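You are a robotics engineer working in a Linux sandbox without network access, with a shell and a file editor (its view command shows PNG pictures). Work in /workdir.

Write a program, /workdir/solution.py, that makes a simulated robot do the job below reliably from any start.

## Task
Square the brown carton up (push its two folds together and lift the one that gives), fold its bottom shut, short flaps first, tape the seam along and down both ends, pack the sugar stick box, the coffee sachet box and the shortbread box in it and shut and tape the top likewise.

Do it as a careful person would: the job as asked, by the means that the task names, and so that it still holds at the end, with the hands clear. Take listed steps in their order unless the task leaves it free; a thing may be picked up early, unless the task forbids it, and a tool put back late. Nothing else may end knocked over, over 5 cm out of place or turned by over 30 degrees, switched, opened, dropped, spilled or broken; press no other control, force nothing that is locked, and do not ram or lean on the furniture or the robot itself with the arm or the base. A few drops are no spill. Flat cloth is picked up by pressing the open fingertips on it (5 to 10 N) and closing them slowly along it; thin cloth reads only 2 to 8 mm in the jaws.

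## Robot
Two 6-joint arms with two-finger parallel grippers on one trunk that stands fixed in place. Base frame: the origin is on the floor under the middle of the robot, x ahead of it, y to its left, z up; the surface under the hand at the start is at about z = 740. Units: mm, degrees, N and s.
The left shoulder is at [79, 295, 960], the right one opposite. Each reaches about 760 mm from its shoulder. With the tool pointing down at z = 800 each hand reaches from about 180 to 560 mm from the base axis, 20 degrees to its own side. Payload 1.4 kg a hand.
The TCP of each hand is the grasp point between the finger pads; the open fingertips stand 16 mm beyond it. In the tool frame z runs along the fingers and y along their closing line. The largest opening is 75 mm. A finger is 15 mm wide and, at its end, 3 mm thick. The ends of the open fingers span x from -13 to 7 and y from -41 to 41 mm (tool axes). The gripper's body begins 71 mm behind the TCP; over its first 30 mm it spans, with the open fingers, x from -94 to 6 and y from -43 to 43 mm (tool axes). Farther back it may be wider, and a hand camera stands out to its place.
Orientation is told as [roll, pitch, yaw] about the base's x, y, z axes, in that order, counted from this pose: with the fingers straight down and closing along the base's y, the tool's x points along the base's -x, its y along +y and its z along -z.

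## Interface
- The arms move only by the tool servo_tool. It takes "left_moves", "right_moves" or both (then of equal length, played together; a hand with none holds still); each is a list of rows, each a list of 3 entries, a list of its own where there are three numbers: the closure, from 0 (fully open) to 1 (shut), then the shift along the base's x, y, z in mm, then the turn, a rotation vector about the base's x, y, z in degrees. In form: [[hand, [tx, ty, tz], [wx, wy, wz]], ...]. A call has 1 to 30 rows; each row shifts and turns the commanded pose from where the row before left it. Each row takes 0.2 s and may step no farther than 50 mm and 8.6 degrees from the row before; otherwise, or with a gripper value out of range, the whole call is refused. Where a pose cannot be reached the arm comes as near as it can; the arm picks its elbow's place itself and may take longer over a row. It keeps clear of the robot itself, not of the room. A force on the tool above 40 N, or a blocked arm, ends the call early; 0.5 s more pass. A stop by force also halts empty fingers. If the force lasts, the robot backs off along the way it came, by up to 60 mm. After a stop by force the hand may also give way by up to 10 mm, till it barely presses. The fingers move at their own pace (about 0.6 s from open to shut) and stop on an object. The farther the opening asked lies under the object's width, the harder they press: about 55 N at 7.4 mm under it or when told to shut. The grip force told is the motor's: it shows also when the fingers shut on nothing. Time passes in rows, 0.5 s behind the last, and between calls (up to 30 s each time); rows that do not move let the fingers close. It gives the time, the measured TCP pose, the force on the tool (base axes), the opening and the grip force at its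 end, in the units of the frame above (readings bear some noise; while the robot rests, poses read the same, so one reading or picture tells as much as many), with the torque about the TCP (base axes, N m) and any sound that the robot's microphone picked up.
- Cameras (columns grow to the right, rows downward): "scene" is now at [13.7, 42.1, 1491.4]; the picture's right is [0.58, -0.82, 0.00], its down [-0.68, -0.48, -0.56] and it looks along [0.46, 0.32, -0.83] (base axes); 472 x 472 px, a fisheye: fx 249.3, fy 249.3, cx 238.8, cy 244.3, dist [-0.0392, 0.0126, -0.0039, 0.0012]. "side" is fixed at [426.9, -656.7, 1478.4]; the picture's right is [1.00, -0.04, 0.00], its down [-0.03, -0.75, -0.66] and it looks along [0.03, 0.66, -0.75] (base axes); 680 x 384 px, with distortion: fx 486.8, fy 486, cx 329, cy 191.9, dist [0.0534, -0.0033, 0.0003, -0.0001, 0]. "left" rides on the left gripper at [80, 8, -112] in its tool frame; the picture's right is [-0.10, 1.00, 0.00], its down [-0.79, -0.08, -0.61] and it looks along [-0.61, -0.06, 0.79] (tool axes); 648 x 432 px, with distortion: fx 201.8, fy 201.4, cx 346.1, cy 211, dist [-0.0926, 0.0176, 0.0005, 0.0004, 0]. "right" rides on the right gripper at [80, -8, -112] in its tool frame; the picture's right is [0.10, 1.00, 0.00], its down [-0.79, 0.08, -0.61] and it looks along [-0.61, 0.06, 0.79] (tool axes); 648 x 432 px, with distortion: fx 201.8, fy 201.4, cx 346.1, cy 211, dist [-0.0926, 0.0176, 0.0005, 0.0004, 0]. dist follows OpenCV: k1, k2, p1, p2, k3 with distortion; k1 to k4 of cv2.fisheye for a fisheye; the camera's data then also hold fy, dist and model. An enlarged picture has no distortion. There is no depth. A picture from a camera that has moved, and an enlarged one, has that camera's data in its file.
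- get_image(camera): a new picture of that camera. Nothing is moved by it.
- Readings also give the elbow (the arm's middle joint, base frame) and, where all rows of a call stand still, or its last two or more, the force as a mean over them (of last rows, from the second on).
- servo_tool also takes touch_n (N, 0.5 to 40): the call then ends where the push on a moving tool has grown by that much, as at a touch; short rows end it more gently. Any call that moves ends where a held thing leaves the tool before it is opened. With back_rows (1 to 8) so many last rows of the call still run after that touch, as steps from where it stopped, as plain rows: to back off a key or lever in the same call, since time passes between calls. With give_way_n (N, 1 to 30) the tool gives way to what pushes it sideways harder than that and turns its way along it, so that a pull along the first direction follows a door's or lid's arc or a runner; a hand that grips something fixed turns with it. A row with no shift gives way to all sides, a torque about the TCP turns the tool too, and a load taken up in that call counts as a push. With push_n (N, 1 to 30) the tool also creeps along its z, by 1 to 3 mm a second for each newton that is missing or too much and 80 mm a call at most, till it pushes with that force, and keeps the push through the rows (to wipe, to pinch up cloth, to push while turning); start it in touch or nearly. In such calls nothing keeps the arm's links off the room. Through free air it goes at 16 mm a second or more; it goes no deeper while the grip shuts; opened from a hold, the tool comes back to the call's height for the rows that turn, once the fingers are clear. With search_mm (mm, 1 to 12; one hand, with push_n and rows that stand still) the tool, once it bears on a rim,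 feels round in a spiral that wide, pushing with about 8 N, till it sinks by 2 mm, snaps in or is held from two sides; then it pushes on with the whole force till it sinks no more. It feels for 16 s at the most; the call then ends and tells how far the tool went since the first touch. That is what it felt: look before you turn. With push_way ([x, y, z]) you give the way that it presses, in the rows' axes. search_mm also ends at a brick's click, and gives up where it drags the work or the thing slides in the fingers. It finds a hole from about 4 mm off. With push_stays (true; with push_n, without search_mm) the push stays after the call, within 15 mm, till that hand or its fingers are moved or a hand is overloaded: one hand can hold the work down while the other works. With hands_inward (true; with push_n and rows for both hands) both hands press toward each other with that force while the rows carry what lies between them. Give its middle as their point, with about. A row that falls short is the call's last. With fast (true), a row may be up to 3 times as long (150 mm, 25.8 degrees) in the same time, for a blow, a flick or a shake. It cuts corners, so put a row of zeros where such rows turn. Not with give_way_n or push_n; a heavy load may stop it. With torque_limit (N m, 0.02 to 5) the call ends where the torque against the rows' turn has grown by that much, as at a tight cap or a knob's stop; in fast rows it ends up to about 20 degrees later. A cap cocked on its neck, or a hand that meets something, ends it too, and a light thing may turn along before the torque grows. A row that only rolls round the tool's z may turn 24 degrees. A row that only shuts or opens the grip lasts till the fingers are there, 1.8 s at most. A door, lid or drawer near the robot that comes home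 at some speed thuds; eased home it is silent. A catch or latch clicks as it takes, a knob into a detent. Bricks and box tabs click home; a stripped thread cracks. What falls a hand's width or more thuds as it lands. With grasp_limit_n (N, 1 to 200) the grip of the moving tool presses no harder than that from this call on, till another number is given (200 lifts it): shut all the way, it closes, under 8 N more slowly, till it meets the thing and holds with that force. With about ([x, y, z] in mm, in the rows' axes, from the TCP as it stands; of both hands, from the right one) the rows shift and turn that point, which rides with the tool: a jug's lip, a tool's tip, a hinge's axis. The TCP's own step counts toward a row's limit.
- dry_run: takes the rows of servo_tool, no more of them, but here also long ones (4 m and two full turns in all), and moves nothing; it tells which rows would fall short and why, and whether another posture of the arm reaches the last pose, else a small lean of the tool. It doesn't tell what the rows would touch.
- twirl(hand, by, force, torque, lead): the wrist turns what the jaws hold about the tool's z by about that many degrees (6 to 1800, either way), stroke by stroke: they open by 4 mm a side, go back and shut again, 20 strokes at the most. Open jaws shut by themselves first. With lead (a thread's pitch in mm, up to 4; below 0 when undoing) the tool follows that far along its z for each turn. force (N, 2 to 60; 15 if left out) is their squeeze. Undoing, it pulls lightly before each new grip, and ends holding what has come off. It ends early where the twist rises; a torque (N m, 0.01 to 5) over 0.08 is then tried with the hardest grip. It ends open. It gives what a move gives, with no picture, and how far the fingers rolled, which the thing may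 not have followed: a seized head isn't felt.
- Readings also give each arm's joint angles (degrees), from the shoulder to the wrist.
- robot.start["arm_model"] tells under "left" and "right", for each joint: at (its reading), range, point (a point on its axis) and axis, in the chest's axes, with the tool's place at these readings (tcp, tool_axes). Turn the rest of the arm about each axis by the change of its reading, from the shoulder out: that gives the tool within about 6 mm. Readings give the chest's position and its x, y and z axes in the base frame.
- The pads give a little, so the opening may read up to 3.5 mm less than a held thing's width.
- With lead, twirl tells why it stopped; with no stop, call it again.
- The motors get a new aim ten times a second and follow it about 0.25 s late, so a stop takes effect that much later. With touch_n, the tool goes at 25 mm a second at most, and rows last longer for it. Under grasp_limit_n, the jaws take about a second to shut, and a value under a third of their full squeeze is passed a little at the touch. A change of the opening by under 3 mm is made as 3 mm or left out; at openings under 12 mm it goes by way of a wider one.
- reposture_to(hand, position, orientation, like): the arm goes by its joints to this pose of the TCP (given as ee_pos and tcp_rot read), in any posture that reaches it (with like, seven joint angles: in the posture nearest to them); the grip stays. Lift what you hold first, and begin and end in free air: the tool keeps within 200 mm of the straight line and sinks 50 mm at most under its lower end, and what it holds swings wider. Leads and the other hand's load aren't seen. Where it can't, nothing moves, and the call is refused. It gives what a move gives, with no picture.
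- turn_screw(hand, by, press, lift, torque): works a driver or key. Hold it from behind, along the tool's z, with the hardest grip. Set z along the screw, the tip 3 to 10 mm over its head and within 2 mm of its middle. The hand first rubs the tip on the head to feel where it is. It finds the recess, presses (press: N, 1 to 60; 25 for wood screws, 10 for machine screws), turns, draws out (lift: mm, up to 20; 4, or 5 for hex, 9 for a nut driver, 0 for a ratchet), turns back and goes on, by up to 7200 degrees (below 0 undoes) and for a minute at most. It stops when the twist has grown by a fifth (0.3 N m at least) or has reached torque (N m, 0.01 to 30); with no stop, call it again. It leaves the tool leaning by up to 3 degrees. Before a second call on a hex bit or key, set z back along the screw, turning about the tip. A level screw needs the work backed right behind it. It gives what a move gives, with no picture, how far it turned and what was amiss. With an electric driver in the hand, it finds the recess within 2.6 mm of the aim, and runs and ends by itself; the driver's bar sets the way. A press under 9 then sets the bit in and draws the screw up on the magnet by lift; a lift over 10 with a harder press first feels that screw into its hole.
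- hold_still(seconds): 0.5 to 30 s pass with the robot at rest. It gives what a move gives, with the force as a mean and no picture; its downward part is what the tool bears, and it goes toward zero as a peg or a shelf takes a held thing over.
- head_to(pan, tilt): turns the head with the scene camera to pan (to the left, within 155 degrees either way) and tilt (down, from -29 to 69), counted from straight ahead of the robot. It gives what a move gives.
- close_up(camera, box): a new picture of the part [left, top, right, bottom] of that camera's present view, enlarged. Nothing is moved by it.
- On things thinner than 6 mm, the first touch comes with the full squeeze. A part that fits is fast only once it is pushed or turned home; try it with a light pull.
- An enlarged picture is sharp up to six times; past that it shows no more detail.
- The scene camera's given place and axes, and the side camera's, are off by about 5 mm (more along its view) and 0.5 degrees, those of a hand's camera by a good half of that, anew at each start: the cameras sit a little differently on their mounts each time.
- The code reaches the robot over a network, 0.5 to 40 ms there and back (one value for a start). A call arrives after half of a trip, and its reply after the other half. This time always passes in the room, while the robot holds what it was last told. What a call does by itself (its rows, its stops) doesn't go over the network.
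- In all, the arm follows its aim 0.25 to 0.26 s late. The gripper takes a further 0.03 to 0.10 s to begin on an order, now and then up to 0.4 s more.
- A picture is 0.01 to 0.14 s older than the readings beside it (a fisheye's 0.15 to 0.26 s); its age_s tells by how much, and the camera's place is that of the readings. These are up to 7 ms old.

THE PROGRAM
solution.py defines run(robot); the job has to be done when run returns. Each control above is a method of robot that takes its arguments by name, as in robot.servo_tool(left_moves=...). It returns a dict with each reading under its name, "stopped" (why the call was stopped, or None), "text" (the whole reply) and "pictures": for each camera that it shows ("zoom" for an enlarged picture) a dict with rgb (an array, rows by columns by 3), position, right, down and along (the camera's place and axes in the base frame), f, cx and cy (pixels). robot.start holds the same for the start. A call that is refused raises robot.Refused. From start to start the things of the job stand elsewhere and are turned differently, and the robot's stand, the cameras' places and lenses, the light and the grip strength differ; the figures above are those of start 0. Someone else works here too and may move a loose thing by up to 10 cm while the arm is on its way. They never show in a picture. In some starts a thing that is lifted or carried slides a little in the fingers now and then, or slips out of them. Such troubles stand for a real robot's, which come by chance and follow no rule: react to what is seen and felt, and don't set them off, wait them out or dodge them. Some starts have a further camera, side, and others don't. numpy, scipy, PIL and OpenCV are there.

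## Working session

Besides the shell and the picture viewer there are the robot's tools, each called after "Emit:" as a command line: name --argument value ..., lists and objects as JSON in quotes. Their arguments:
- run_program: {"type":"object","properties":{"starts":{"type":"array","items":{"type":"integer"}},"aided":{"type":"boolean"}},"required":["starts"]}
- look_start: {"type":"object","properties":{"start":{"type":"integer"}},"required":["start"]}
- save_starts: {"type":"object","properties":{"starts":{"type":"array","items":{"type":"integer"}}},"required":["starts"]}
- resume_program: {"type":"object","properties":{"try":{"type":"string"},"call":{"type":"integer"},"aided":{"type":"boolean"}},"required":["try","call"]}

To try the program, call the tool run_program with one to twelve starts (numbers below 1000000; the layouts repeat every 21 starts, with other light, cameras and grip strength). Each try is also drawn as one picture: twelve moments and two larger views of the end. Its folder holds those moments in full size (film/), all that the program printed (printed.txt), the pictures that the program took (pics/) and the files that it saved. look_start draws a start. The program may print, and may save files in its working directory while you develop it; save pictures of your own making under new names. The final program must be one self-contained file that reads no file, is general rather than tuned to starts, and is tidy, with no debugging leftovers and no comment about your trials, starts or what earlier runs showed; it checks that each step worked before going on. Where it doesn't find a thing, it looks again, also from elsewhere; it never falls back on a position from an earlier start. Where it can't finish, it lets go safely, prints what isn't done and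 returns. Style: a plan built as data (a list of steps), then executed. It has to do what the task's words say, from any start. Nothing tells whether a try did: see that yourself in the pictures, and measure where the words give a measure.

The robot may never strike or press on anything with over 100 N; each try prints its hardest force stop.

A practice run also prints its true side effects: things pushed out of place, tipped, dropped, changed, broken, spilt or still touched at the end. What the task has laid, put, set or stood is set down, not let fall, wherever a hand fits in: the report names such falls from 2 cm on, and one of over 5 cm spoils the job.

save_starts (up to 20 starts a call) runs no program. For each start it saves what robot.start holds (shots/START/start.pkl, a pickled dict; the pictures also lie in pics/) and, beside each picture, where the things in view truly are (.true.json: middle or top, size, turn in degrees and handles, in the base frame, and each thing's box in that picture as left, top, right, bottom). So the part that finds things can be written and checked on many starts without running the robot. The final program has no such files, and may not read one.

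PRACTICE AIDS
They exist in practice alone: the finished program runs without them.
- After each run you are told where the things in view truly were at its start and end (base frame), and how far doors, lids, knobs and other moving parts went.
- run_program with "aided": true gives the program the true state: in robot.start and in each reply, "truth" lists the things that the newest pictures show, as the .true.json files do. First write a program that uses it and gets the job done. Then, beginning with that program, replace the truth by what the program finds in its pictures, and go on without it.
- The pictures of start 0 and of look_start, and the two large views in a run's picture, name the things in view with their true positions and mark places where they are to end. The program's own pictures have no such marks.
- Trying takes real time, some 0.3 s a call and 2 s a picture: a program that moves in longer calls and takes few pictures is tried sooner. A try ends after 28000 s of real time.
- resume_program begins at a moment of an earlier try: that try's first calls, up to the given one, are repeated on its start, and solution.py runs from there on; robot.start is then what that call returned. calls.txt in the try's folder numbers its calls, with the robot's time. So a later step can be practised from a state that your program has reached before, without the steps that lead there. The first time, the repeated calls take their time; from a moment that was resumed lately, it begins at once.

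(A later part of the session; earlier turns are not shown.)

View /workdir/v/a.png

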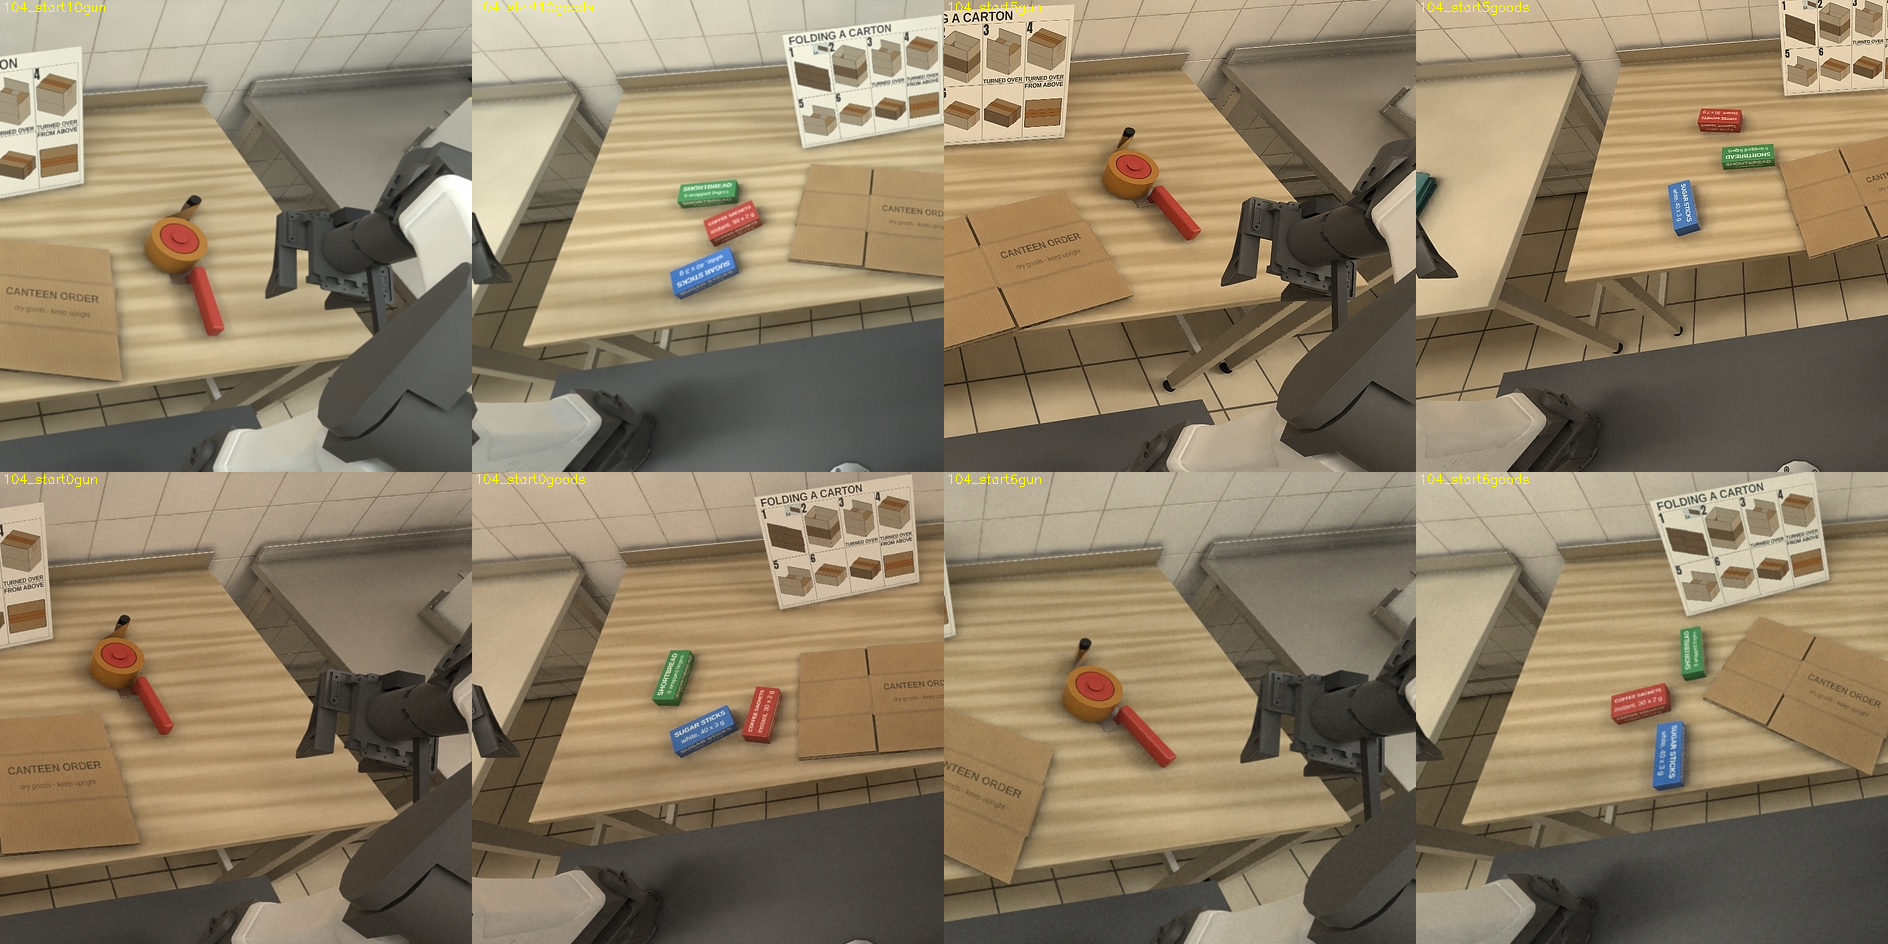

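```bash
cd /workdir; ls; wc -l src/*.py; cat src/a_geom.py
```

```text
__pycache__
bot.py
build.py
dev.py
dry.py
dry2.py
fitk.py
geo.py
gun.py
kin.py
lab.py
last.sh
lib0.py
looks.py
mont.py
overview.py
pics
pr.sh
raw.pkl
runs
s2.py
shots
solution.py
src
srch.py
start0
v
vis.py
  259 src/a_geom.py
  229 src/b_arms.py
   33 src/c_things.py
   58 src/d_eyes.py
  151 src/dev_hook.py
  711 src/e_job.py
   10 src/f_run.py
 1451 total
"""Square a flat carton up, tape its bottom, pack three boxes in it and tape its top."""
import re
from dataclasses import dataclass, field, replace
from functools import cache, cached_property, partial

import cv2
import numpy as np
from scipy.optimize import least_squares, minimize
from scipy.spatial.transform import Rotation

X, Y, Z = np.eye(3)
TABLE = 740.0


class Trouble(Exception):
    """A step did not go as planned."""


class Slipped(Trouble):
    """A held thing left the fingers."""


# ---------------------------------------------------------------- geometry

def cos_sin(degrees):
    return np.cos(np.radians(degrees)), np.sin(np.radians(degrees))


def unit(v):
    return np.asarray(v, float) / np.linalg.norm(v)


def rot(axis, degrees):
    return cv2.Rodrigues(unit(axis) * np.radians(degrees))[0]


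def turn_between(start, end):
    """Rotation vector in degrees that takes one orientation to another."""
    return Rotation.from_matrix(end @ start.T).as_rotvec(degrees=True)


def turned(vector):
    return cv2.Rodrigues(np.radians(np.asarray(vector, float)))[0]


def heading(v):
    return np.degrees(np.arctan2(v[1], v[0]))


def toward(degrees):
    return np.array([*cos_sin(degrees), 0.0])


def wrapped(degrees, period=360):
    return (degrees + period / 2) % period - period / 2


def lookup(x, table):
    """Interpolate the further columns of a table at x in its first column."""
    table = np.array(table, float)
    return [np.interp(x, table[:, 0], column) for column in table.T[1:]]


@cache
def lattice(count):
    return np.stack(np.meshgrid(*[np.linspace(-.5, .5, count)] * 3), -1).reshape(-1, 3)


@dataclass
class Box:
    centre: np.ndarray
    axes: np.ndarray
    size: np.ndarray

    def distance(self, points):
        d = abs((points - self.centre) @ self.axes) - np.asarray(self.size) / 2
        return np.linalg.norm(np.maximum(d, 0), axis=-1) + np.minimum(d.max(-1), 0)

    def points(self, count=2):
        return self.centre + (lattice(count) * self.size) @ self.axes.T


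# ---------------------------------------------------------------- the carton

LENGTH, WIDTH, BOARD, FLAP = 240.0, 170.0, 3.5, 86.0
LONG_HINGE, SHORT_HINGE = 51.0, 47.0
SIDES = ('left', 'right', 'front', 'back')


@dataclass
class Flap:
    hinge: np.ndarray
    up: np.ndarray
    inward: np.ndarray

    def along(self, angle):
        c, s = cos_sin(angle)
        return self.up * c + self.inward * s

    def outward(self, angle):
        c, s = cos_sin(angle)
        return self.up * s - self.inward * c


@dataclass
class Carton:
    """The carton as the robot faces it: a runs to the right, n from front to back, t to the end worked on."""
    x: float
    y: float
    yaw: float
    tip: float = 0.0
    corner: float = 90.0
    floored: bool = False
    flaps: dict = field(default_factory=lambda: dict.fromkeys(SIDES, 0.0))

    @property
    def a(self):
        return toward(self.yaw)

    @cached_property
    def axes(self):
        return rot(self.a, self.tip) @ rot(Z, self.yaw)

    @property
    def n(self):
        return self.axes[:, 1]

    @property
    def t(self):
        return self.axes[:, 2]

    @property
    def foot(self):
        """How far the carton reaches from its middle toward its other end."""
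        return LONG_HINGE + (BOARD / 2 if self.floored else FLAP)

    @cached_property
    def centre(self):
        c, s = cos_sin(self.tip)
        half = WIDTH / 2 * cos_sin(self.corner)[1] + BOARD
        return np.array([self.x, self.y, TABLE + self.foot * abs(c) + half * abs(s)])

    def standing_at(self, point):
        return replace(self, x=point[0], y=point[1])

    def between(self, other, share):
        """This carton, some share of the way to the place of another."""
        return replace(self, **{key: getattr(self, key) * (1 - share) + getattr(other, key) * share for key in ('x', 'y', 'yaw', 'tip')})

    def at(self, u=0.0, n=0.0, t=0.0):
        return self.centre + self.axes @ [u, n, t]

    def on_top(self, u=0.0, n=0.0, above=0.0):
        return self.at(u, n, LONG_HINGE + BOARD / 2 + above)

    def flap(self, side, end=1):
        a, n, t = self.axes.T
        c, s = cos_sin(self.corner)
        across, sign = a * c + n * s, 1 if side in ('right', 'back') else -1
        if side in ('left', 'right'):
            hinge, inward = sign * LENGTH / 2 * a + end * SHORT_HINGE * t, sign * (n * c - a * s)
        else:
            hinge, inward = sign * WIDTH / 2 * across + end * LONG_HINGE * t, -sign * n
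        return Flap(self.centre + hinge - inward * BOARD / 2, end * t, inward)

    def panels(self):
        boxes = []
        for side in SIDES:
            span, half = (WIDTH, SHORT_HINGE) if side in ('left', 'right') else (LENGTH, LONG_HINGE)
            top = self.flap(side)
            hinge = np.cross(top.up, top.inward)
            parts = [(top, 0, -2 * half, span), (top, self.flaps[side], FLAP, span - 6),
                     (self.flap(side, -1), 90 * self.floored, FLAP, span - 6)]
            for flap, angle, reach, breadth in parts:
                along, out = flap.along(angle), flap.outward(angle)
                boxes.append(Box(flap.hinge + along * reach / 2, np.array([hinge, along, out]).T,
                                 np.array([breadth, abs(reach), BOARD])))
        return boxes


# ---------------------------------------------------------------- the hands

DOWN = np.diag([-1.0, 1.0, -1.0])
TIP = np.array([0.0, 0.0, 16.0])
OPEN, HALF, SHUT = 0.0, 0.5, 1.0
JAWS = 75.0


@dataclass
class Pose:
    """Where a hand is to be, how far shut, and the force and torque it is to exert there."""
    p: np.ndarray
    R: np.ndarray
    grip: float = SHUT
    wrench: np.ndarray = field(default_factory=lambda: np.zeros(6))

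    def shifted(self, by):
        return replace(self, p=self.p + by)

    def backed(self, by):
        return self.shifted(-by * self.R[:, 2])

    def gripping(self, grip):
        return replace(self, grip=grip)

    def pushing(self, force, at=TIP):
        return replace(self, wrench=self.wrench + np.r_[force, np.cross(self.R @ at / 1000, force)])

    def relaxed(self):
        return replace(self, wrench=np.zeros(6))


def pointing(z, x):
    z = unit(z)
    x = unit(x - z * (x @ z))
    return np.c_[x, np.cross(z, x), z]


def tilted(direction, tilt, roll=0.0):
    """Fingers tilted from straight down toward a heading, then rolled about themselves."""
    return rot(Z, direction) @ rot(Y, -tilt) @ DOWN @ rot(Z, roll)


def placed(point, R, spot=TIP, grip=SHUT):
    """The pose that has a spot of the hand at a point."""
    return Pose(point - R @ spot, R, grip)


def finger_outline(lengths):
    share = (16 - np.array(lengths, float)) / 81
    return np.array([[x, y, 16 - 81 * k] for k in share for x in (-8 - 86 * k, 7 - k) for y in (-3 - 6 * k, 3 + 6 * k)])


FINGERS = finger_outline(np.linspace(16, -40, 29))
FINGERTIP = finger_outline([16, 10])


def touching(point, direction, R):
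    """Shut fingertips just touching a surface at a point, coming along a direction."""
    pose = placed(point, R, np.array([0, 0, 13.0]))
    return pose.shifted(-direction * ((pose.p + FINGERTIP @ R.T - point) @ direction).max())


def pinching(flap, angle, offset, slant, radius=62):
    """Jaws astride a flap, offset along its hinge and slanted along it (a vector as long as the angle)."""
    c, s = cos_sin(np.linalg.norm(slant))
    along, way = flap.along(angle), unit(slant)
    return Pose(flap.hinge + radius * along + offset, pointing(way * s - along * c, -way * c - along * s))


def pressing(flap, angle, radius, offset, R, force=0.0, gap=0.0, grip=SHUT):
    """Fingers on the outside of a flap; the force is that which it would take near the flap's rim."""
    along, out = flap.along(angle), flap.outward(angle)
    pose = placed(flap.hinge + radius * along + offset, R, TIP, grip)
    outline = FINGERS + np.sign(FINGERS) * Y * JAWS * (1 - grip) / 2
    points = pose.p + outline @ R.T - flap.hinge
    heights = np.where(points @ along < FLAP, points @ out, np.inf)
    first = heights.argmin()
    return pose.shifted(out * (1 + gap - heights[first])).pushing(-out * force * 72 / (points[first] @ along), outline[first])
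```

```bash
cd /workdir; cat src/b_arms.py; cat src/c_things.py
```

```text
# ---------------------------------------------------------------- the arms

JOINT_LOW = np.array([-148, -88, 14, -88, 2, -118.0])
JOINT_HIGH = np.array([173, 118, 175, 88, 178, 118.0])
JOINT_STIFFNESS = np.array([80, 80, 80, 15, 12, 10.0])
UPPER_ARM, FOREARM, WRIST_LINK = 264.0, np.array([245.0, 0.0, 60.0]), 74.0
WRIST_TO_TCP = np.array([44.0, 0.0, 166.3])
FLANGE = np.array([[0, 0, 1.0], [0, 1, 0], [-1, 0, 0]])
SHELF = Box(np.array([0, 0, 835.0]), np.eye(3), np.array([310, 1000, 44]))
TABLE_TOP = Box(np.array([700, 0, TABLE - 50]), np.eye(3), np.array([1040, 3000, 100]))


class Arm:
    """Kinematics, softness and bulk of one arm, and what it was last told."""

    def __init__(self, side):
        self.side, self.sign = side, -1 if side == 'left' else 1
        self.base = np.array([60, -300.0 * self.sign, 960])
        self.pose = self.aim = None
        self.load = np.zeros((0, 4))
        self.weight = 0.0
        self.mass_centre = np.zeros(3)

    def chain(self, q):
        """The TCP's place and axes, and each joint's place and axis."""
        R = rot(Z, self.sign * q[0])
        places, axes = [self.base, self.base + R @ [20, 0, 0]], [self.sign * Z] + [R[:, 1]] * 3
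        for angle, link in ((q[1], UPPER_ARM * Z), (q[2] - 90, FOREARM), (q[3], WRIST_LINK * X)):
            R = R @ rot(Y, angle)
            places.append(places[-1] + R @ link)
        axes.append(-self.sign * R[:, 2])
        R = R @ rot(Z, -self.sign * (q[4] - 90))
        axes.append(self.sign * R[:, 0])
        R = R @ rot(X, self.sign * q[5]) @ FLANGE
        return places[-1] + R @ WRIST_TO_TCP, R, np.array(places + places[-1:]), np.array(axes)

    def joints(self, pose):
        """Joint angles for a pose; beyond reach, the elbow's angle falls below its range."""
        wrist = pose.p - pose.R @ WRIST_TO_TCP - self.base
        swing = heading(wrist)
        M = rot(Z, -swing) @ pose.R @ FLANGE.T
        pitch = wrapped(np.degrees(np.arctan2(-M[2, 0], M[0, 0])) - 60) + 60
        c, s = cos_sin(pitch)
        out, up = np.hypot(*wrist[:2]) - 20 - WRIST_LINK * c, wrist[2] + WRIST_LINK * s
        fore, span = np.linalg.norm(FOREARM), np.hypot(out, up)
        bend = np.arccos(np.clip((span ** 2 - UPPER_ARM ** 2 - fore ** 2) / (2 * UPPER_ARM * fore), -1, 1))
        lift = np.degrees(np.arctan2(out, up) - np.arctan2(fore * np.sin(bend), UPPER_ARM + fore * np.cos(bend)))
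        elbow = np.degrees(bend + np.arctan2(FOREARM[2], FOREARM[0])) - max(0.0, span - UPPER_ARM - fore)
        return np.array([self.sign * swing, lift, elbow, pitch + 90 - lift - elbow,
                         90 - self.sign * np.degrees(np.arcsin(np.clip(M[1, 0], -1, 1))),
                         self.sign * np.degrees(np.arctan2(-M[1, 2], M[1, 1]))])

    def margin(self, pose):
        """Degrees left to the nearest joint limit."""
        q = self.joints(pose)
        return np.minimum(q - JOINT_LOW, JOINT_HIGH - q).min()

    def command(self, pose):
        """The aim beyond a pose that makes the soft joints exert the pose's wrench there."""
        q = self.joints(pose)
        if self.margin(pose) < 0:
            raise Trouble(f'the {self.side} hand cannot reach {pose.p.round()}')
        _, _, places, axes = self.chain(q)
        torque = (axes * (pose.wrench[3:] + np.cross((pose.p - places) / 1000, pose.wrench[:3]))).sum(1)
        q = np.clip(q + np.degrees(torque / JOINT_STIFFNESS), JOINT_LOW + 1, JOINT_HIGH - 1)
        return Pose(*self.chain(q)[:2], pose.grip)

    def firmly(self, pose, direction, most=22.0, stretch=88.0):
        """A pose that pushes as hard as the arm can without counting as blocked."""
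        give = np.linalg.norm(self.command(pose.pushing(10 * direction)).p - pose.p) / 10
        return pose.pushing(direction * min(most, stretch / give))

    def bearing(self, pose):
        return pose.pushing(self.weight * Z, self.mass_centre)

    def eased(self, pose, spot=np.zeros(3), spare=8.0):
        """The pose, tilted outward about a spot of the hand as far as it takes to reach it."""
        axis = np.cross(pose.p - self.base, Z)
        options = [placed(pose.p + pose.R @ spot, rot(axis, tilt) @ pose.R, spot, pose.grip) for tilt in range(0, 60, 2)]
        return next((option for option in options if self.margin(option) > spare), pose)

    def balls(self, q, grip):
        """Balls (x, y, z, radius) that cover the hand, its load and the arm."""
        p, R, places, _ = self.chain(q)
        half = JAWS * (1 - grip) / 2
        finger = [(0, 1, 9, 8), (-8, 3, -8, 13), (-4, 4, -33, 12), (-35, 6, -33, 19), (-4, 4, -58, 12),
                  (-45, 5, -58, 21), (-80, 3, -60, 13)]
        hand = [(x, side * (half + y), z, r) for x, y, z, r in finger for side in (-1, 1)]
        hand += [(x, y, -86, 20) for x in (-78, -44, -10) for y in (-27, 0, 27)]
        hand += [(-44, 0, -130, 33), (88, -8 * self.sign, -122, 21), (35, 0, -130, 14)]
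        hand = np.r_[np.array(hand, float), self.load]
        elbow, bend, wrist = places[2:5]
        links = [(*wrist, 45), (*bend, 45)] + [(*(bend + (elbow - bend) * k), 42) for k in (.25, .5, .75, 1)]
        return np.r_[np.c_[p + hand[:, :3] @ R.T, hand[:, 3]], links]

    def clearance(self, path, grip, boxes, others):
        """Least gap between the arm at each of some joint angles and boxes or other balls."""
        balls = np.array([self.balls(q, grip) for q in path])
        centres, radii = balls[..., :3], balls[..., 3]
        offset = centres - self.base
        column = np.hypot(np.maximum(np.hypot(offset[..., 0], offset[..., 1]) - 62, 0), np.maximum(offset[..., 2] - 30, 0))
        gaps = [column] + [box.distance(centres) for box in [SHELF, TABLE_TOP, *boxes]]
        gaps.append((np.linalg.norm(centres[:, :, None] - others[:, :3], axis=-1) - others[:, 3]).min(-1) - 25)
        return (np.min(gaps, 0) - radii).min(1)


def joint_line(start, end, step=4.0):
    return np.linspace(start, end, int(abs((end - start) * [2, 2, 1.5, 1, 1, .7]).max() / step) + 2)


def find_route(start, end, clear):
    """Joint angles from start to end, by a few random detours if the direct way is not clear."""
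    if clear(start, end):
        return [start, end]
    random = np.random.default_rng(0)
    trees = [[[start]], [[end]]]
    for attempt in range(600):
        grown, other = trees[attempt % 2], trees[1 - attempt % 2]
        branch = grown[random.integers(len(grown)) if attempt % 4 > 1 else 0]
        aim = other[0][0] if random.random() < .5 else branch[-1]
        via = branch[-1] + (aim - branch[-1]) * random.random() + random.normal(size=6) * random.uniform(4, 25)
        via = np.clip(via, JOINT_LOW + 8, JOINT_HIGH - 8)
        if not clear(branch[-1], via):
            continue
        grown.append(branch + [via])
        for meeting in sorted(other, key=lambda b: np.linalg.norm(b[-1] - via))[:2]:
            if clear(via, meeting[-1]):
                route = (grown[-1] + meeting[::-1])[::1 if attempt % 2 == 0 else -1]
                for i in range(len(route) - 2, 0, -1):
                    if clear(route[i - 1], route[i + 1]):
                        del route[i]
                return route
    return None


class Body:
    """Moves the two arms and keeps the latest readings."""

    def __init__(self, robot):
        self.robot, self.reading, self.sounds = robot, robot.start, ''
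        self.left, self.right = self.arms = Arm('left'), Arm('right')
        for arm in self.arms:
            self.resync(arm, 1 - self.opening(arm) / JAWS)

    def call(self, name, **arguments):
        reply = getattr(self.robot, name)(**arguments)
        if 'left_ee_pos' in reply:
            self.reading = reply
        self.sounds += ''.join(line for line in reply['text'].split('\n') if 'heard' in line)
        return reply

    def opening(self, arm):
        return self.reading[arm.side + '_grip_width']

    def measured(self, arm):
        R = Rotation.from_euler('xyz', self.reading[arm.side + '_tcp_rot'], degrees=True).as_matrix() @ DOWN
        return Pose(np.array(self.reading[arm.side + '_ee_pos'], float), R, 1 - self.opening(arm) / JAWS)

    def resync(self, arm, grip):
        arm.pose = arm.aim = self.measured(arm).gripping(float(np.clip(grip, 0, 1)))

    def wait(self, seconds):
        self.call('hold_still', seconds=seconds)

    def play(self, paths, step, turn, options):
        """Play the lists of poses in paths together; gives why it ended early, if it did, and at which pose."""
        rows, aims, stage = {arm: [] for arm in paths}, {arm: [arm.aim] for arm in paths}, []
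        for i in range(max(map(len, paths.values()))):
            goals = {arm: arm.command(path[min(i, len(path) - 1)]) for arm, path in paths.items()}
            steps = {arm: (goal.p - aims[arm][-1].p, turn_between(aims[arm][-1].R, goal.R)) for arm, goal in goals.items()}
            count = int(max(max(np.linalg.norm(d) / step, np.linalg.norm(w) / turn) for d, w in steps.values())) + 1
            stage += [i] * count
            for arm, (d, w) in steps.items():
                for _ in range(count):
                    rows[arm].append([float(goals[arm].grip), (d / count).tolist(), (w / count).tolist()])
                    aims[arm].append(Pose(aims[arm][-1].p + d / count, turned(w / count) @ aims[arm][-1].R, goals[arm].grip))
        for first in range(0, len(stage), 30):
            reply = self.call('servo_tool', **{arm.side + '_moves': rows[arm][first:first + 30] for arm in paths}, **options)
            row = re.search(r'row (\d+)', reply['stopped'] or '')
            last = min(first + (int(row[1]) if row else 30), len(stage))
            for arm in paths:
                arm.aim = aims[arm][last]
            if reply['stopped'] or 'out of reach' in reply['text']:
                for arm in self.arms if reply['stopped'] else paths:
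                    self.resync(arm, arm.aim.grip)
                return reply['stopped'] or 'a pose was out of reach', stage[last - 1]
        for arm, path in paths.items():
            arm.pose = path[-1]
        return None, None

    def move(self, paths, step=20.0, turn=7.0, **options):
        """Lead arms through their lists of poses. A stop relaxes both arms, so an idle one takes up its push again."""
        idle = {arm: [arm.pose] for arm in self.arms if arm not in paths and arm.pose.wrench.any()}
        reason, stage = self.play(paths, step, turn, options)
        if reason and idle:
            self.play(idle, 20, 7, {})
        if reason and 'force' in reason:
            reason, _ = self.play({arm: path[min(stage, len(path) - 1):] for arm, path in paths.items()}, step * .6, turn, options)
        if reason:
            raise (Slipped if 'left the tool' in reason else Trouble)(reason)

    def go(self, arm, *path, **options):
        self.move({arm: path}, **options)

    def route(self, arm, goal, boxes):
        """Poses that take an arm to a goal clear of the boxes and of the other arm."""
        other = self.arms[arm is self.left]
        others = np.r_[other.balls(other.joints(other.aim), other.aim.grip), other.balls(other.joints(other.pose), other.aim.grip)]
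        start, end = arm.joints(arm.pose), arm.joints(goal)
        if arm.margin(goal) < 0:
            raise Trouble(f'the {arm.side} hand cannot reach {goal.p.round()}')
        grip = min(arm.pose.grip, goal.grip)
        at_start, at_end = arm.clearance([start, end], grip, boxes, others)

        def clear(a, b):
            line = joint_line(a, b)
            need = np.minimum(at_start - 2 + abs(line - start).max(1) / 2, at_end - 2 + abs(line - end).max(1) / 2)
            return (arm.clearance(line, grip, boxes, others) > np.minimum(need, 22)).all()

        corners = find_route(start, end, clear)
        if corners is None:
            raise Trouble(f'no clear way for the {arm.side} hand')
        poses = [Pose(*arm.chain(q)[:2], goal.grip) for a, b in zip(corners, corners[1:]) for q in joint_line(a, b, 7)[1:]]
        return [arm.bearing(pose) for pose in poses]

    def travel(self, arm, goal, boxes):
        self.go(arm, *self.route(arm, goal, boxes), step=35, turn=8.4)


# ---------------------------------------------------------------- the goods and the tape gun

GOODS = {'sugar stick box': (125, 52, 36), 'coffee sachet box': (115, 54, 40), 'shortbread box': (135, 50, 34)}
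GOODS_WEIGHT = 2.2
GUN_SIZE = np.array([307, 125, 58.0])
GUN_GRIP, GUN_ROLLER, GUN_MASS = np.array([[-45, -19, 0], [141.5, -50.5, 0], [30, 0, -3]])
GUN_WEIGHT, ROLLER_RADIUS = 4.0, 12.0
GUN_BALLS = np.array([(37 + 26 * c, 9.5 + 26 * s, 0, 32) for c, s in map(cos_sin, range(0, 360, 60))]
                     + [(u, -19, 0, 17) for u in (-138, -108, -78)] + [(130, -40, 0, 28), (100, -30, 0, 30)])
FROM_BEHIND = rot(Y, -40) @ DOWN
FROM_AHEAD = rot(Y, -15) @ pointing(-Z, X)


def on_table(x, y, yaw, size):
    return Box(np.array([x, y, TABLE + size[2] / 2]), rot(Z, yaw), np.array(size, float))


def gun_grasp(gun, hold):
    return Pose(gun.centre + gun.axes @ GUN_GRIP, gun.axes @ hold)


def in_hand(points, hold):
    """Points of the gun in the axes of the hand that holds it."""
    return (points - GUN_GRIP) @ hold


def hanging(draw, lean):
    """The gun's axes, roller down, with its handle leaning toward the way it is drawn."""
    c, s = cos_sin(lean)
    u, v = -Z * c - draw * s, Z * s - draw * c
    return np.c_[u, v, np.cross(u, v)]
```

```bash
cd /workdir; sed -n 1,380p src/e_job.py
```

```text
# ---------------------------------------------------------------- the job

def close_to(pose, other, distance=10.0, angle=5.0):
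    return np.linalg.norm(pose.p - other.p) < distance and np.linalg.norm(turn_between(pose.R, other.R)) < angle


def wedge(carton, pitch, lean):
    """Fingers coming down from over the carton's left end, closing across it."""
    return rot(carton.a, pitch) @ rot(carton.n, -lean) @ pointing(-Z, -carton.a)


def on_left_flap(carton, angle, force=0.0, gap=0.0):
    radius, pitch, lean, swing = lookup(angle, [(30, 69, 16, 38, 16), (60, 65, 14, 38, 12), (90, 62, 8, 35, 5), (120, 64, 2, 30, 0), (150, 70, 0, 26, 0)])
    return pressing(carton.flap('left'), angle, radius, 0 * Z, rot(Z, swing) @ wedge(carton, pitch, lean), force, gap, 0.75)


def on_right_flap(carton, angle, force=0.0, gap=0.0):
    direction, tilt, roll = lookup(angle, [(10, 78, 26, -62), (98, 100, 18, -75)])
    return pressing(carton.flap('right'), angle, 62, 46 * carton.n, tilted(carton.yaw + direction, tilt, roll), force, gap)


def on_front_flap(carton, angle, force=0.0, gap=0.0):
    return pressing(carton.flap('front'), angle, np.interp(angle, (30, 90), (66, 58)), 60 * carton.a, tilted(carton.yaw + 115, 42), force, gap)


def on_back_flap(carton, angle, force=0.0, gap=0.0):
    """Open jaws, the farther finger on the back flap and the nearer one over the front flap."""
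    flap, radius, spot = carton.flap('back'), np.interp(angle, (30, 90), (62, 48)), np.array([0, 38, 14.0])
    point = flap.hinge - 75 * carton.a + radius * flap.along(angle) + (4 + gap) * flap.outward(angle)
    return placed(point, wedge(carton, 0, 52), spot, OPEN).pushing(-flap.outward(angle) * force * 72 / radius, spot)


def over_both_flaps(carton):
    return placed(carton.on_top(-75, 0, 7), wedge(carton, -4, 42), grip=OPEN)


def by_long_flap(carton, side, angle=0.0):
    return pinching(carton.flap(side), angle, -100 * carton.a, 72 * carton.a, 65)


def by_handle(carton, angle=0.0):
    """The grasp on the back flap by which the open carton is held and carried."""
    return pinching(carton.flap('back'), angle, -30 * carton.a, 55 * carton.a, 66)


def by_right_flap(carton, angle=0.0):
    return pinching(carton.flap('right'), angle, 0 * Z, 35 * carton.n)


def box_grasp(box, way, lean):
    """Jaws across a box, the fingers leaning along it, one way or the other."""
    along = way * box.axes[:, 0]
    R = rot(np.cross(Z, along), -lean) @ pointing(-Z, -along)
    return Pose(box.centre + (box.size[2] / 2 - 8) * Z - 8 * along, R, OPEN)


def dragging(arm, point, force=0 * Z):
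    """One fingertip of the parted jaws on top of a thing, the arm stretched as need be."""
    R, spot = tilted(heading(point - arm.base), 25, -55 * arm.sign), TIP + [0, 17 * arm.sign, 0]
    return arm.eased(placed(point, R, spot, 0.6), spot, 12).pushing(force, spot)


STATION = Carton(440.0, -80.0, -42.0)
# where the fingertips are shown to the head camera
SHOWING = [{'left': (450, 170, 830), 'right': (450, -330, 840)}, {'left': (360, 60, 980), 'right': (420, -190, 970)}]
PACKING_LEAN = 22
# where each box goes: across the carton, height over its floor, and how far the hand leans off the wall
PACKING = {'sugar stick box': (37, 0, 8), 'coffee sachet box': (-33, 0, -7), 'shortbread box': (-30, 40, -4)}


class Job:
    def __init__(self, robot):
        self.body = Body(robot)
        self.left, self.right = self.body.arms
        self.go, self.move = self.body.go, self.body.move
        self.eyes = Eyes(self.body)
        self.carton = self.gun = self.gun_home = self.gun_in_hand = self.room = None
        self.goods, self.packed = {}, {}
        self.offset = self.trim = 0 * Z

    # ------------------------------------------------------------ looking and getting there

    def obstacles(self):
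        things = [self.gun, *self.goods.values(), *(self.room.fixtures if self.room else [])]
        return [box for box in things if box is not None] + (self.carton.panels() if self.carton else [])

    def travel(self, arm, goal):
        self.body.travel(arm, goal, self.obstacles())

    def park(self, *arms):
        for arm in arms or self.body.arms:
            goal = Pose(np.array([260, -520.0 * arm.sign, 980]), tilted(-25 * arm.sign, 25), OPEN)
            if not close_to(arm.pose, goal):
                self.travel(arm, goal)

    def see_carton(self):
        self.carton = self.eyes.carton(self.carton)
        return self.carton

    def see_gun(self):
        self.gun = self.eyes.gun(self.gun)
        return self.gun

    def see_goods(self):
        self.goods = self.eyes.goods([name for name in GOODS if name not in self.packed], self.goods)
        return self.goods

    def approach(self, see, poses):
        """Bring hands to their poses by a thing, and follow it if it has been moved meanwhile."""
        for _ in range(5):
            thing = see()
            behind = {arm: pose for arm, pose in poses(thing).items() if not close_to(arm.pose, pose, 15, 7)}
            if not behind:
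                return thing
            for arm, pose in behind.items():
                self.travel(arm, pose)
        raise Trouble('the thing does not stay in its place')

    def together(self, stages, **options):
        """Lead both hands through stages, each of which has a pose for either."""
        self.move({arm: [stage[arm] for stage in stages] for arm in self.body.arms}, **options)

    def settle(self, arm, pose):
        """Correct the aim until the hand has really got to a pose; gives the correction."""
        shift = np.zeros(3)
        for _ in range(3):
            self.go(arm, pose.shifted(shift), step=12)
            error = pose.p - self.body.measured(arm).p
            if np.linalg.norm(error) < 4:
                break
            if np.linalg.norm(error) > 30:
                raise Trouble(f'the {arm.side} hand is held back')
            shift = shift + error
        return shift

    # ------------------------------------------------------------ holding flaps

    def shut_on_flap(self, arm, *path):
        try:
            self.go(arm, *path, grasp_limit_n=200)
        except Slipped:
            self.go(arm, path[-1], step=10)
        if not 1.2 < self.body.opening(arm) < 6:
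            raise Trouble(f'the {arm.side} hand has not got the flap (jaws at {self.body.opening(arm)} mm)')

    def take_flap(self, arm, pose):
        self.go(arm, pose.backed(70).gripping(OPEN), pose.gripping(OPEN))
        self.shut_on_flap(arm, pose.gripping(HALF), pose)

    def leave_flap(self, arm, back=80):
        pose = arm.pose.relaxed().gripping(0.55)
        self.go(arm, arm.pose.relaxed(), pose, pose, pose.backed(back))

    def bend(self, arm, grasp, start, end):
        self.go(arm, *[grasp(angle) for angle in np.linspace(start, end, 6)[1:]], turn=4.5)

    def crease(self, side, start):
        """Bend the long flap in the left hand so far in, and for so long, that it stays half shut."""
        grasp = partial(by_long_flap, self.carton, side)
        self.bend(self.left, grasp, start, 72)
        self.body.wait(10)
        self.bend(self.left, grasp, 72, 41)
        self.carton.flaps[side] = 40.0
        self.leave_flap(self.left, 75)

    def push_flap(self, arm, touch, start, end):
        """Push a flap over as hard as it takes, while the other hand holds the carton against the push."""
        base = self.body.arms[arm is self.left]
        holding, shift, extra = base.pose, 0 * Z, 0.0
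        rest = self.body.measured(base).p
        self.go(arm, touch(start, 0, 4), step=8)
        for angle in np.linspace(start, end, round((end - start) / 12) + 1):
            for _ in range(3):
                pose = touch(angle, np.interp(angle - start, (0, 12 + start / 2, 45, 120), (3.5, 8.5, 8.5, 5)) + extra)
                against = holding.pushing(pose.wrench[:3] * [-.85, -.85, 0], holding.R.T @ (pose.p + pose.R @ TIP - holding.p))
                self.move({arm: [pose.shifted(shift)], base: [against]}, step=10)
                lag = pose.p - self.body.measured(arm).p + self.body.measured(base).p - rest
                if np.linalg.norm(lag) > 35:
                    raise Trouble('the flap is stuck')
                push = unit(pose.wrench[:3])
                behind = lag @ push
                extra = np.clip(extra + behind / 6, -2, 5) if angle > start else 0.0
                shift = 0.8 * shift + 0.5 * (lag - behind * push)
                if behind < 8:
                    break
        self.go(base, holding)

    # ------------------------------------------------------------ steps

    def survey(self):
        self.park()
        self.eyes.face_table()
        for poses in SHOWING:
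            for arm in self.body.arms:
                self.travel(arm, placed(np.array(poses[arm.side]), tilted(80 * arm.sign, 52)))
            self.eyes.see_fingertips()
        self.park()
        self.room = self.eyes.room()
        self.see_carton()
        self.see_goods()
        self.gun_home = self.see_gun()

    def best_grasp(self, box, leans, others):
        """The way and lean at which the left hand takes a box best, or None."""
        left, rated = self.left, []
        for way, lean in ((way, lean) for lean in leans for way in (1, -1)):
            pose = box_grasp(box, way, lean)
            reach = min(left.margin(pose.shifted(height * Z)) for height in (0, 70))
            if reach > 6:
                room = left.clearance([left.joints(pose)], OPEN, others, np.array([[0, 0, 0, 0]]))[0]
                rated.append((min(reach, 20) + 3 * min(room, 6) - abs(lean - PACKING_LEAN) / 10, room, way, lean))
        return max(rated)[2:] if rated and max(rated)[1] > -6 else None

    def others(self, name):
        return [box for box in self.obstacles() if box is not self.goods[name]]

    def squaring_place(self):
        """The nearest place of the flat carton at which both hands have room to square it up."""
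        carton, nearest = self.carton, max(415, self.room.front + 100)
        return replace(carton, x=np.clip(carton.x, nearest, 450),
                       y=np.clip(carton.y, -240, -195), yaw=np.clip(carton.yaw, -80, -76))

    def work_space(self):
        """Boxes that cover the table where the carton is going to be handled."""
        carton, boxes = self.carton, []
        if carton.corner < 60:
            place = self.squaring_place()
            stages = [carton.between(place, k) for k in (0, .5, 1)]
            boxes = [on_table(stage.x, stage.y, stage.yaw, (LENGTH + WIDTH + 20, 290, 100)) for stage in stages]
            boxes.append(on_table(*place.at(-LENGTH)[:2], place.yaw, (90, 110, 100)))
            carton = place.standing_at(place.at(-WIDTH / 2 - 14))
        stages = [carton.between(STATION, k) for k in (0, .5, 1)]
        return boxes + [on_table(stage.x, stage.y, stage.yaw, (LENGTH + 50, 280, 100)) for stage in stages]

    def well_placed(self, box, others):
        return (min(space.distance(box.points(4)).min() for space in self.work_space()) > 0
                and self.best_grasp(box, [PACKING_LEAN], others) is not None)

    def free_places(self, name):
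        """Places for a box where it is out of the way and easy to take, the nearest first."""
        box, others, places = self.goods[name], self.others(name), []
        for x in np.arange(self.room.front + 50, 600, 25):
            for y in np.arange(100, self.room.left - 50, 25):
                for yaw in (0, -45, -90, 45):
                    place = on_table(x, y, yaw, box.size)
                    roomy = on_table(x, y, yaw, box.size + [30, 75, 0]).points(5)
                    corners = place.points()
                    if (corners[:, 0].min() > self.room.front + 20 and corners[:, 1].max() < self.room.left - 20
                            and all(other.distance(roomy).min() > 0 for other in others)):
                        places.append(place)
        places.sort(key=lambda place: np.linalg.norm(place.centre - box.centre))
        return (place for place in places if self.well_placed(replace(place, size=place.size + [30, 30, 0]), others))

    def take_box(self, name, leans):
        """Lift a box with the left hand; gives the way and lean of the grasp."""
        left = self.left

        def grasp(goods):
            choice = self.best_grasp(goods[name], leans, self.others(name))
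            if choice is None:
                raise Trouble(f'the {name} cannot be taken where it is')
            return choice

        goods = self.approach(self.see_goods, lambda goods: {left: box_grasp(goods[name], *grasp(goods)).shifted(70 * Z)})
        box, choice = goods[name], grasp(goods)
        pose = box_grasp(box, *choice)
        self.go(left, pose.shifted(45 * Z), pose, step=14)
        self.go(left, pose.gripping(SHUT), grasp_limit_n=18)
        if abs(self.body.opening(left) + 2 - box.size[1]) > 6:
            self.go(left, pose, pose, pose.shifted(70 * Z))
            raise Trouble(f'the left hand has not got the {name}')
        balls = box.centre + np.outer((-40, 0, 40), box.axes[:, 0])
        left.load = np.c_[(balls - pose.p) @ pose.R, [28] * 3]
        left.weight, left.mass_centre = GOODS_WEIGHT, left.load[1, :3]
        del self.goods[name]
        self.go(left, left.bearing(pose.gripping(SHUT).shifted(70 * Z)), step=15)
        return choice

    def set_box_down(self, pose, width):
        left = self.left
        pose = pose.gripping(SHUT)
        above = left.eased(pose.shifted(45 * Z), spare=16)
        shift = self.settle(left, left.bearing(above))
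        self.go(left, left.bearing(left.eased(pose.shifted(shift + 10 * Z))), pose.shifted(shift * [1, 1, 0] - 3 * Z), step=8)
        left.load, left.weight = np.zeros((0, 4)), 0.0
        pose = pose.gripping(1 - (width + 11) / JAWS)
        self.go(left, pose, pose, above.gripping(pose.grip), step=12)

    def carry_aside(self, name, place):
        left = self.left
        _, lean = self.take_box(name, (PACKING_LEAN, 30, 42, 6))
        poses = [box_grasp(place, way, lean) for way in (1, -1)]
        pose = max(poses, key=lambda pose: min(left.margin(pose), left.margin(pose.shifted(70 * Z))))
        self.travel(left, pose.gripping(SHUT).shifted(70 * Z))
        self.set_box_down(pose, place.size[1])
        self.goods[name] = place

    def drag_nearer(self, name):
        """Draw a box that is out of reach toward the left arm by a fingertip on its top."""
        def plan(goods):
            box, others, rated = goods[name], self.others(name), []
            for arm in self.body.arms:
                for way in (1, -1):
                    start = box.centre + way * (box.size[0] / 2 - 26) * box.axes[:, 0] + box.size[2] / 2 * Z
                    if min(arm.margin(dragging(arm, start + height * Z)) for height in (0, 50)) < 6:
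                        continue
                    for direction in heading(self.left.base - start) + np.arange(-75, 76, 15):
                        for length in (60, 110, 160):
                            end = start + length * toward(direction)
                            swept = on_table(*((start + end) / 2)[:2], direction, (length + 70, 70, 20)).points(6)
                            if arm.margin(dragging(arm, end)) > 6 and all(other.distance(swept).min() > 0 for other in others):
                                cost = max(np.linalg.norm((end - self.left.base)[:2]), 470) + length / 10
                                rated.append((cost - 20 * way * box.axes[:, 0] @ toward(direction), arm, start, end))
            if not rated:
                raise Trouble(f'the {name} is out of reach')
            return min(rated, key=lambda option: option[0])[1:]

        def waiting(goods):
            arm, start, _ = plan(goods)
            return {arm: dragging(arm, start + 50 * Z)}

        arm, start, end = plan(self.approach(self.see_goods, waiting))
        pull = -8 * Z + 3 * unit(end - start)
        self.go(arm, dragging(arm, start + 8 * Z), dragging(arm, start, -8 * Z), step=9)
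        self.go(arm, *[dragging(arm, start + (end - start) * k, pull) for k in (.05, .3, .6, 1)], step=12)
        self.go(arm, dragging(arm, end), dragging(arm, end + 50 * Z))

    def tidy_goods(self):
        """Move the goods that are in the carton's way or out of reach."""
        for _ in range(12):
            goods = self.see_goods()
            astray = [name for name, box in goods.items() if not self.well_placed(box, self.others(name))]
            if not astray:
                return
            astray.sort(key=lambda name: np.linalg.norm(goods[name].centre - self.left.base))
            name = next((name for name in astray if self.best_grasp(goods[name], (PACKING_LEAN, 30, 42, 6), self.others(name))), None)
            if name is None:
                self.drag_nearer(astray[0])
            else:
                place = next(self.free_places(name), None)
                if place is None:
                    raise Trouble(f'there is no room for the {name}')
                self.carry_aside(name, place)
            self.park()
        raise Trouble('the goods are not ready')

    def pack(self, name):
        left, (across, height, roll) = self.left, PACKING[name]
        self.take_box(name, [PACKING_LEAN])
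        carton = self.see_carton()
        size, R = GOODS[name], wedge(carton, 0, PACKING_LEAN)

        def over(u, n, t, roll=0.0):
            return left.eased(Pose(carton.at(u, n, t), rot(carton.a, roll) @ R), spare=12)

        depth = -SHORT_HINGE + BOARD / 2 + height + size[2] - 8 + abs(roll) * .45
        entry = [over(5, 0, 195), over(15, 0, 140), over(30, 0, 100), over(36, across * .5, depth + 65, roll * .5)]
        self.travel(left, entry[0])
        self.go(left, *map(left.bearing, entry[1:]), step=14)
        self.set_box_down(over(38, across, depth, roll), size[1])
        self.go(left, *[pose.gripping(left.pose.grip) for pose in entry[:0:-1]], over(5, 0, 175).gripping(left.pose.grip), step=16)
        self.packed[name] = True
        self.park()

    def slide_carton(self):
        """Slide the flat carton to its place under a fingertip of each hand."""
        def fingers(carton, height=0.0, press=0.0, goal=None):
            poses = {}
            for arm in self.body.arms:
                point = carton.at(120 * arm.sign) * [1, 1, 0]
                pull = 0 * Z if goal is None else goal.at(120 * arm.sign) * [1, 1, 0] - point
                poses[arm] = dragging(arm, point + (TABLE + 11 + height) * Z, 4.5 * pull / max(np.linalg.norm(pull), 10) - press * Z)
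            return poses

        for _ in range(4):
            carton, place = self.see_carton(), self.squaring_place()
            if np.hypot(carton.x - place.x, carton.y - place.y) < 16 and abs(carton.yaw - place.yaw) < 4:
                return
```

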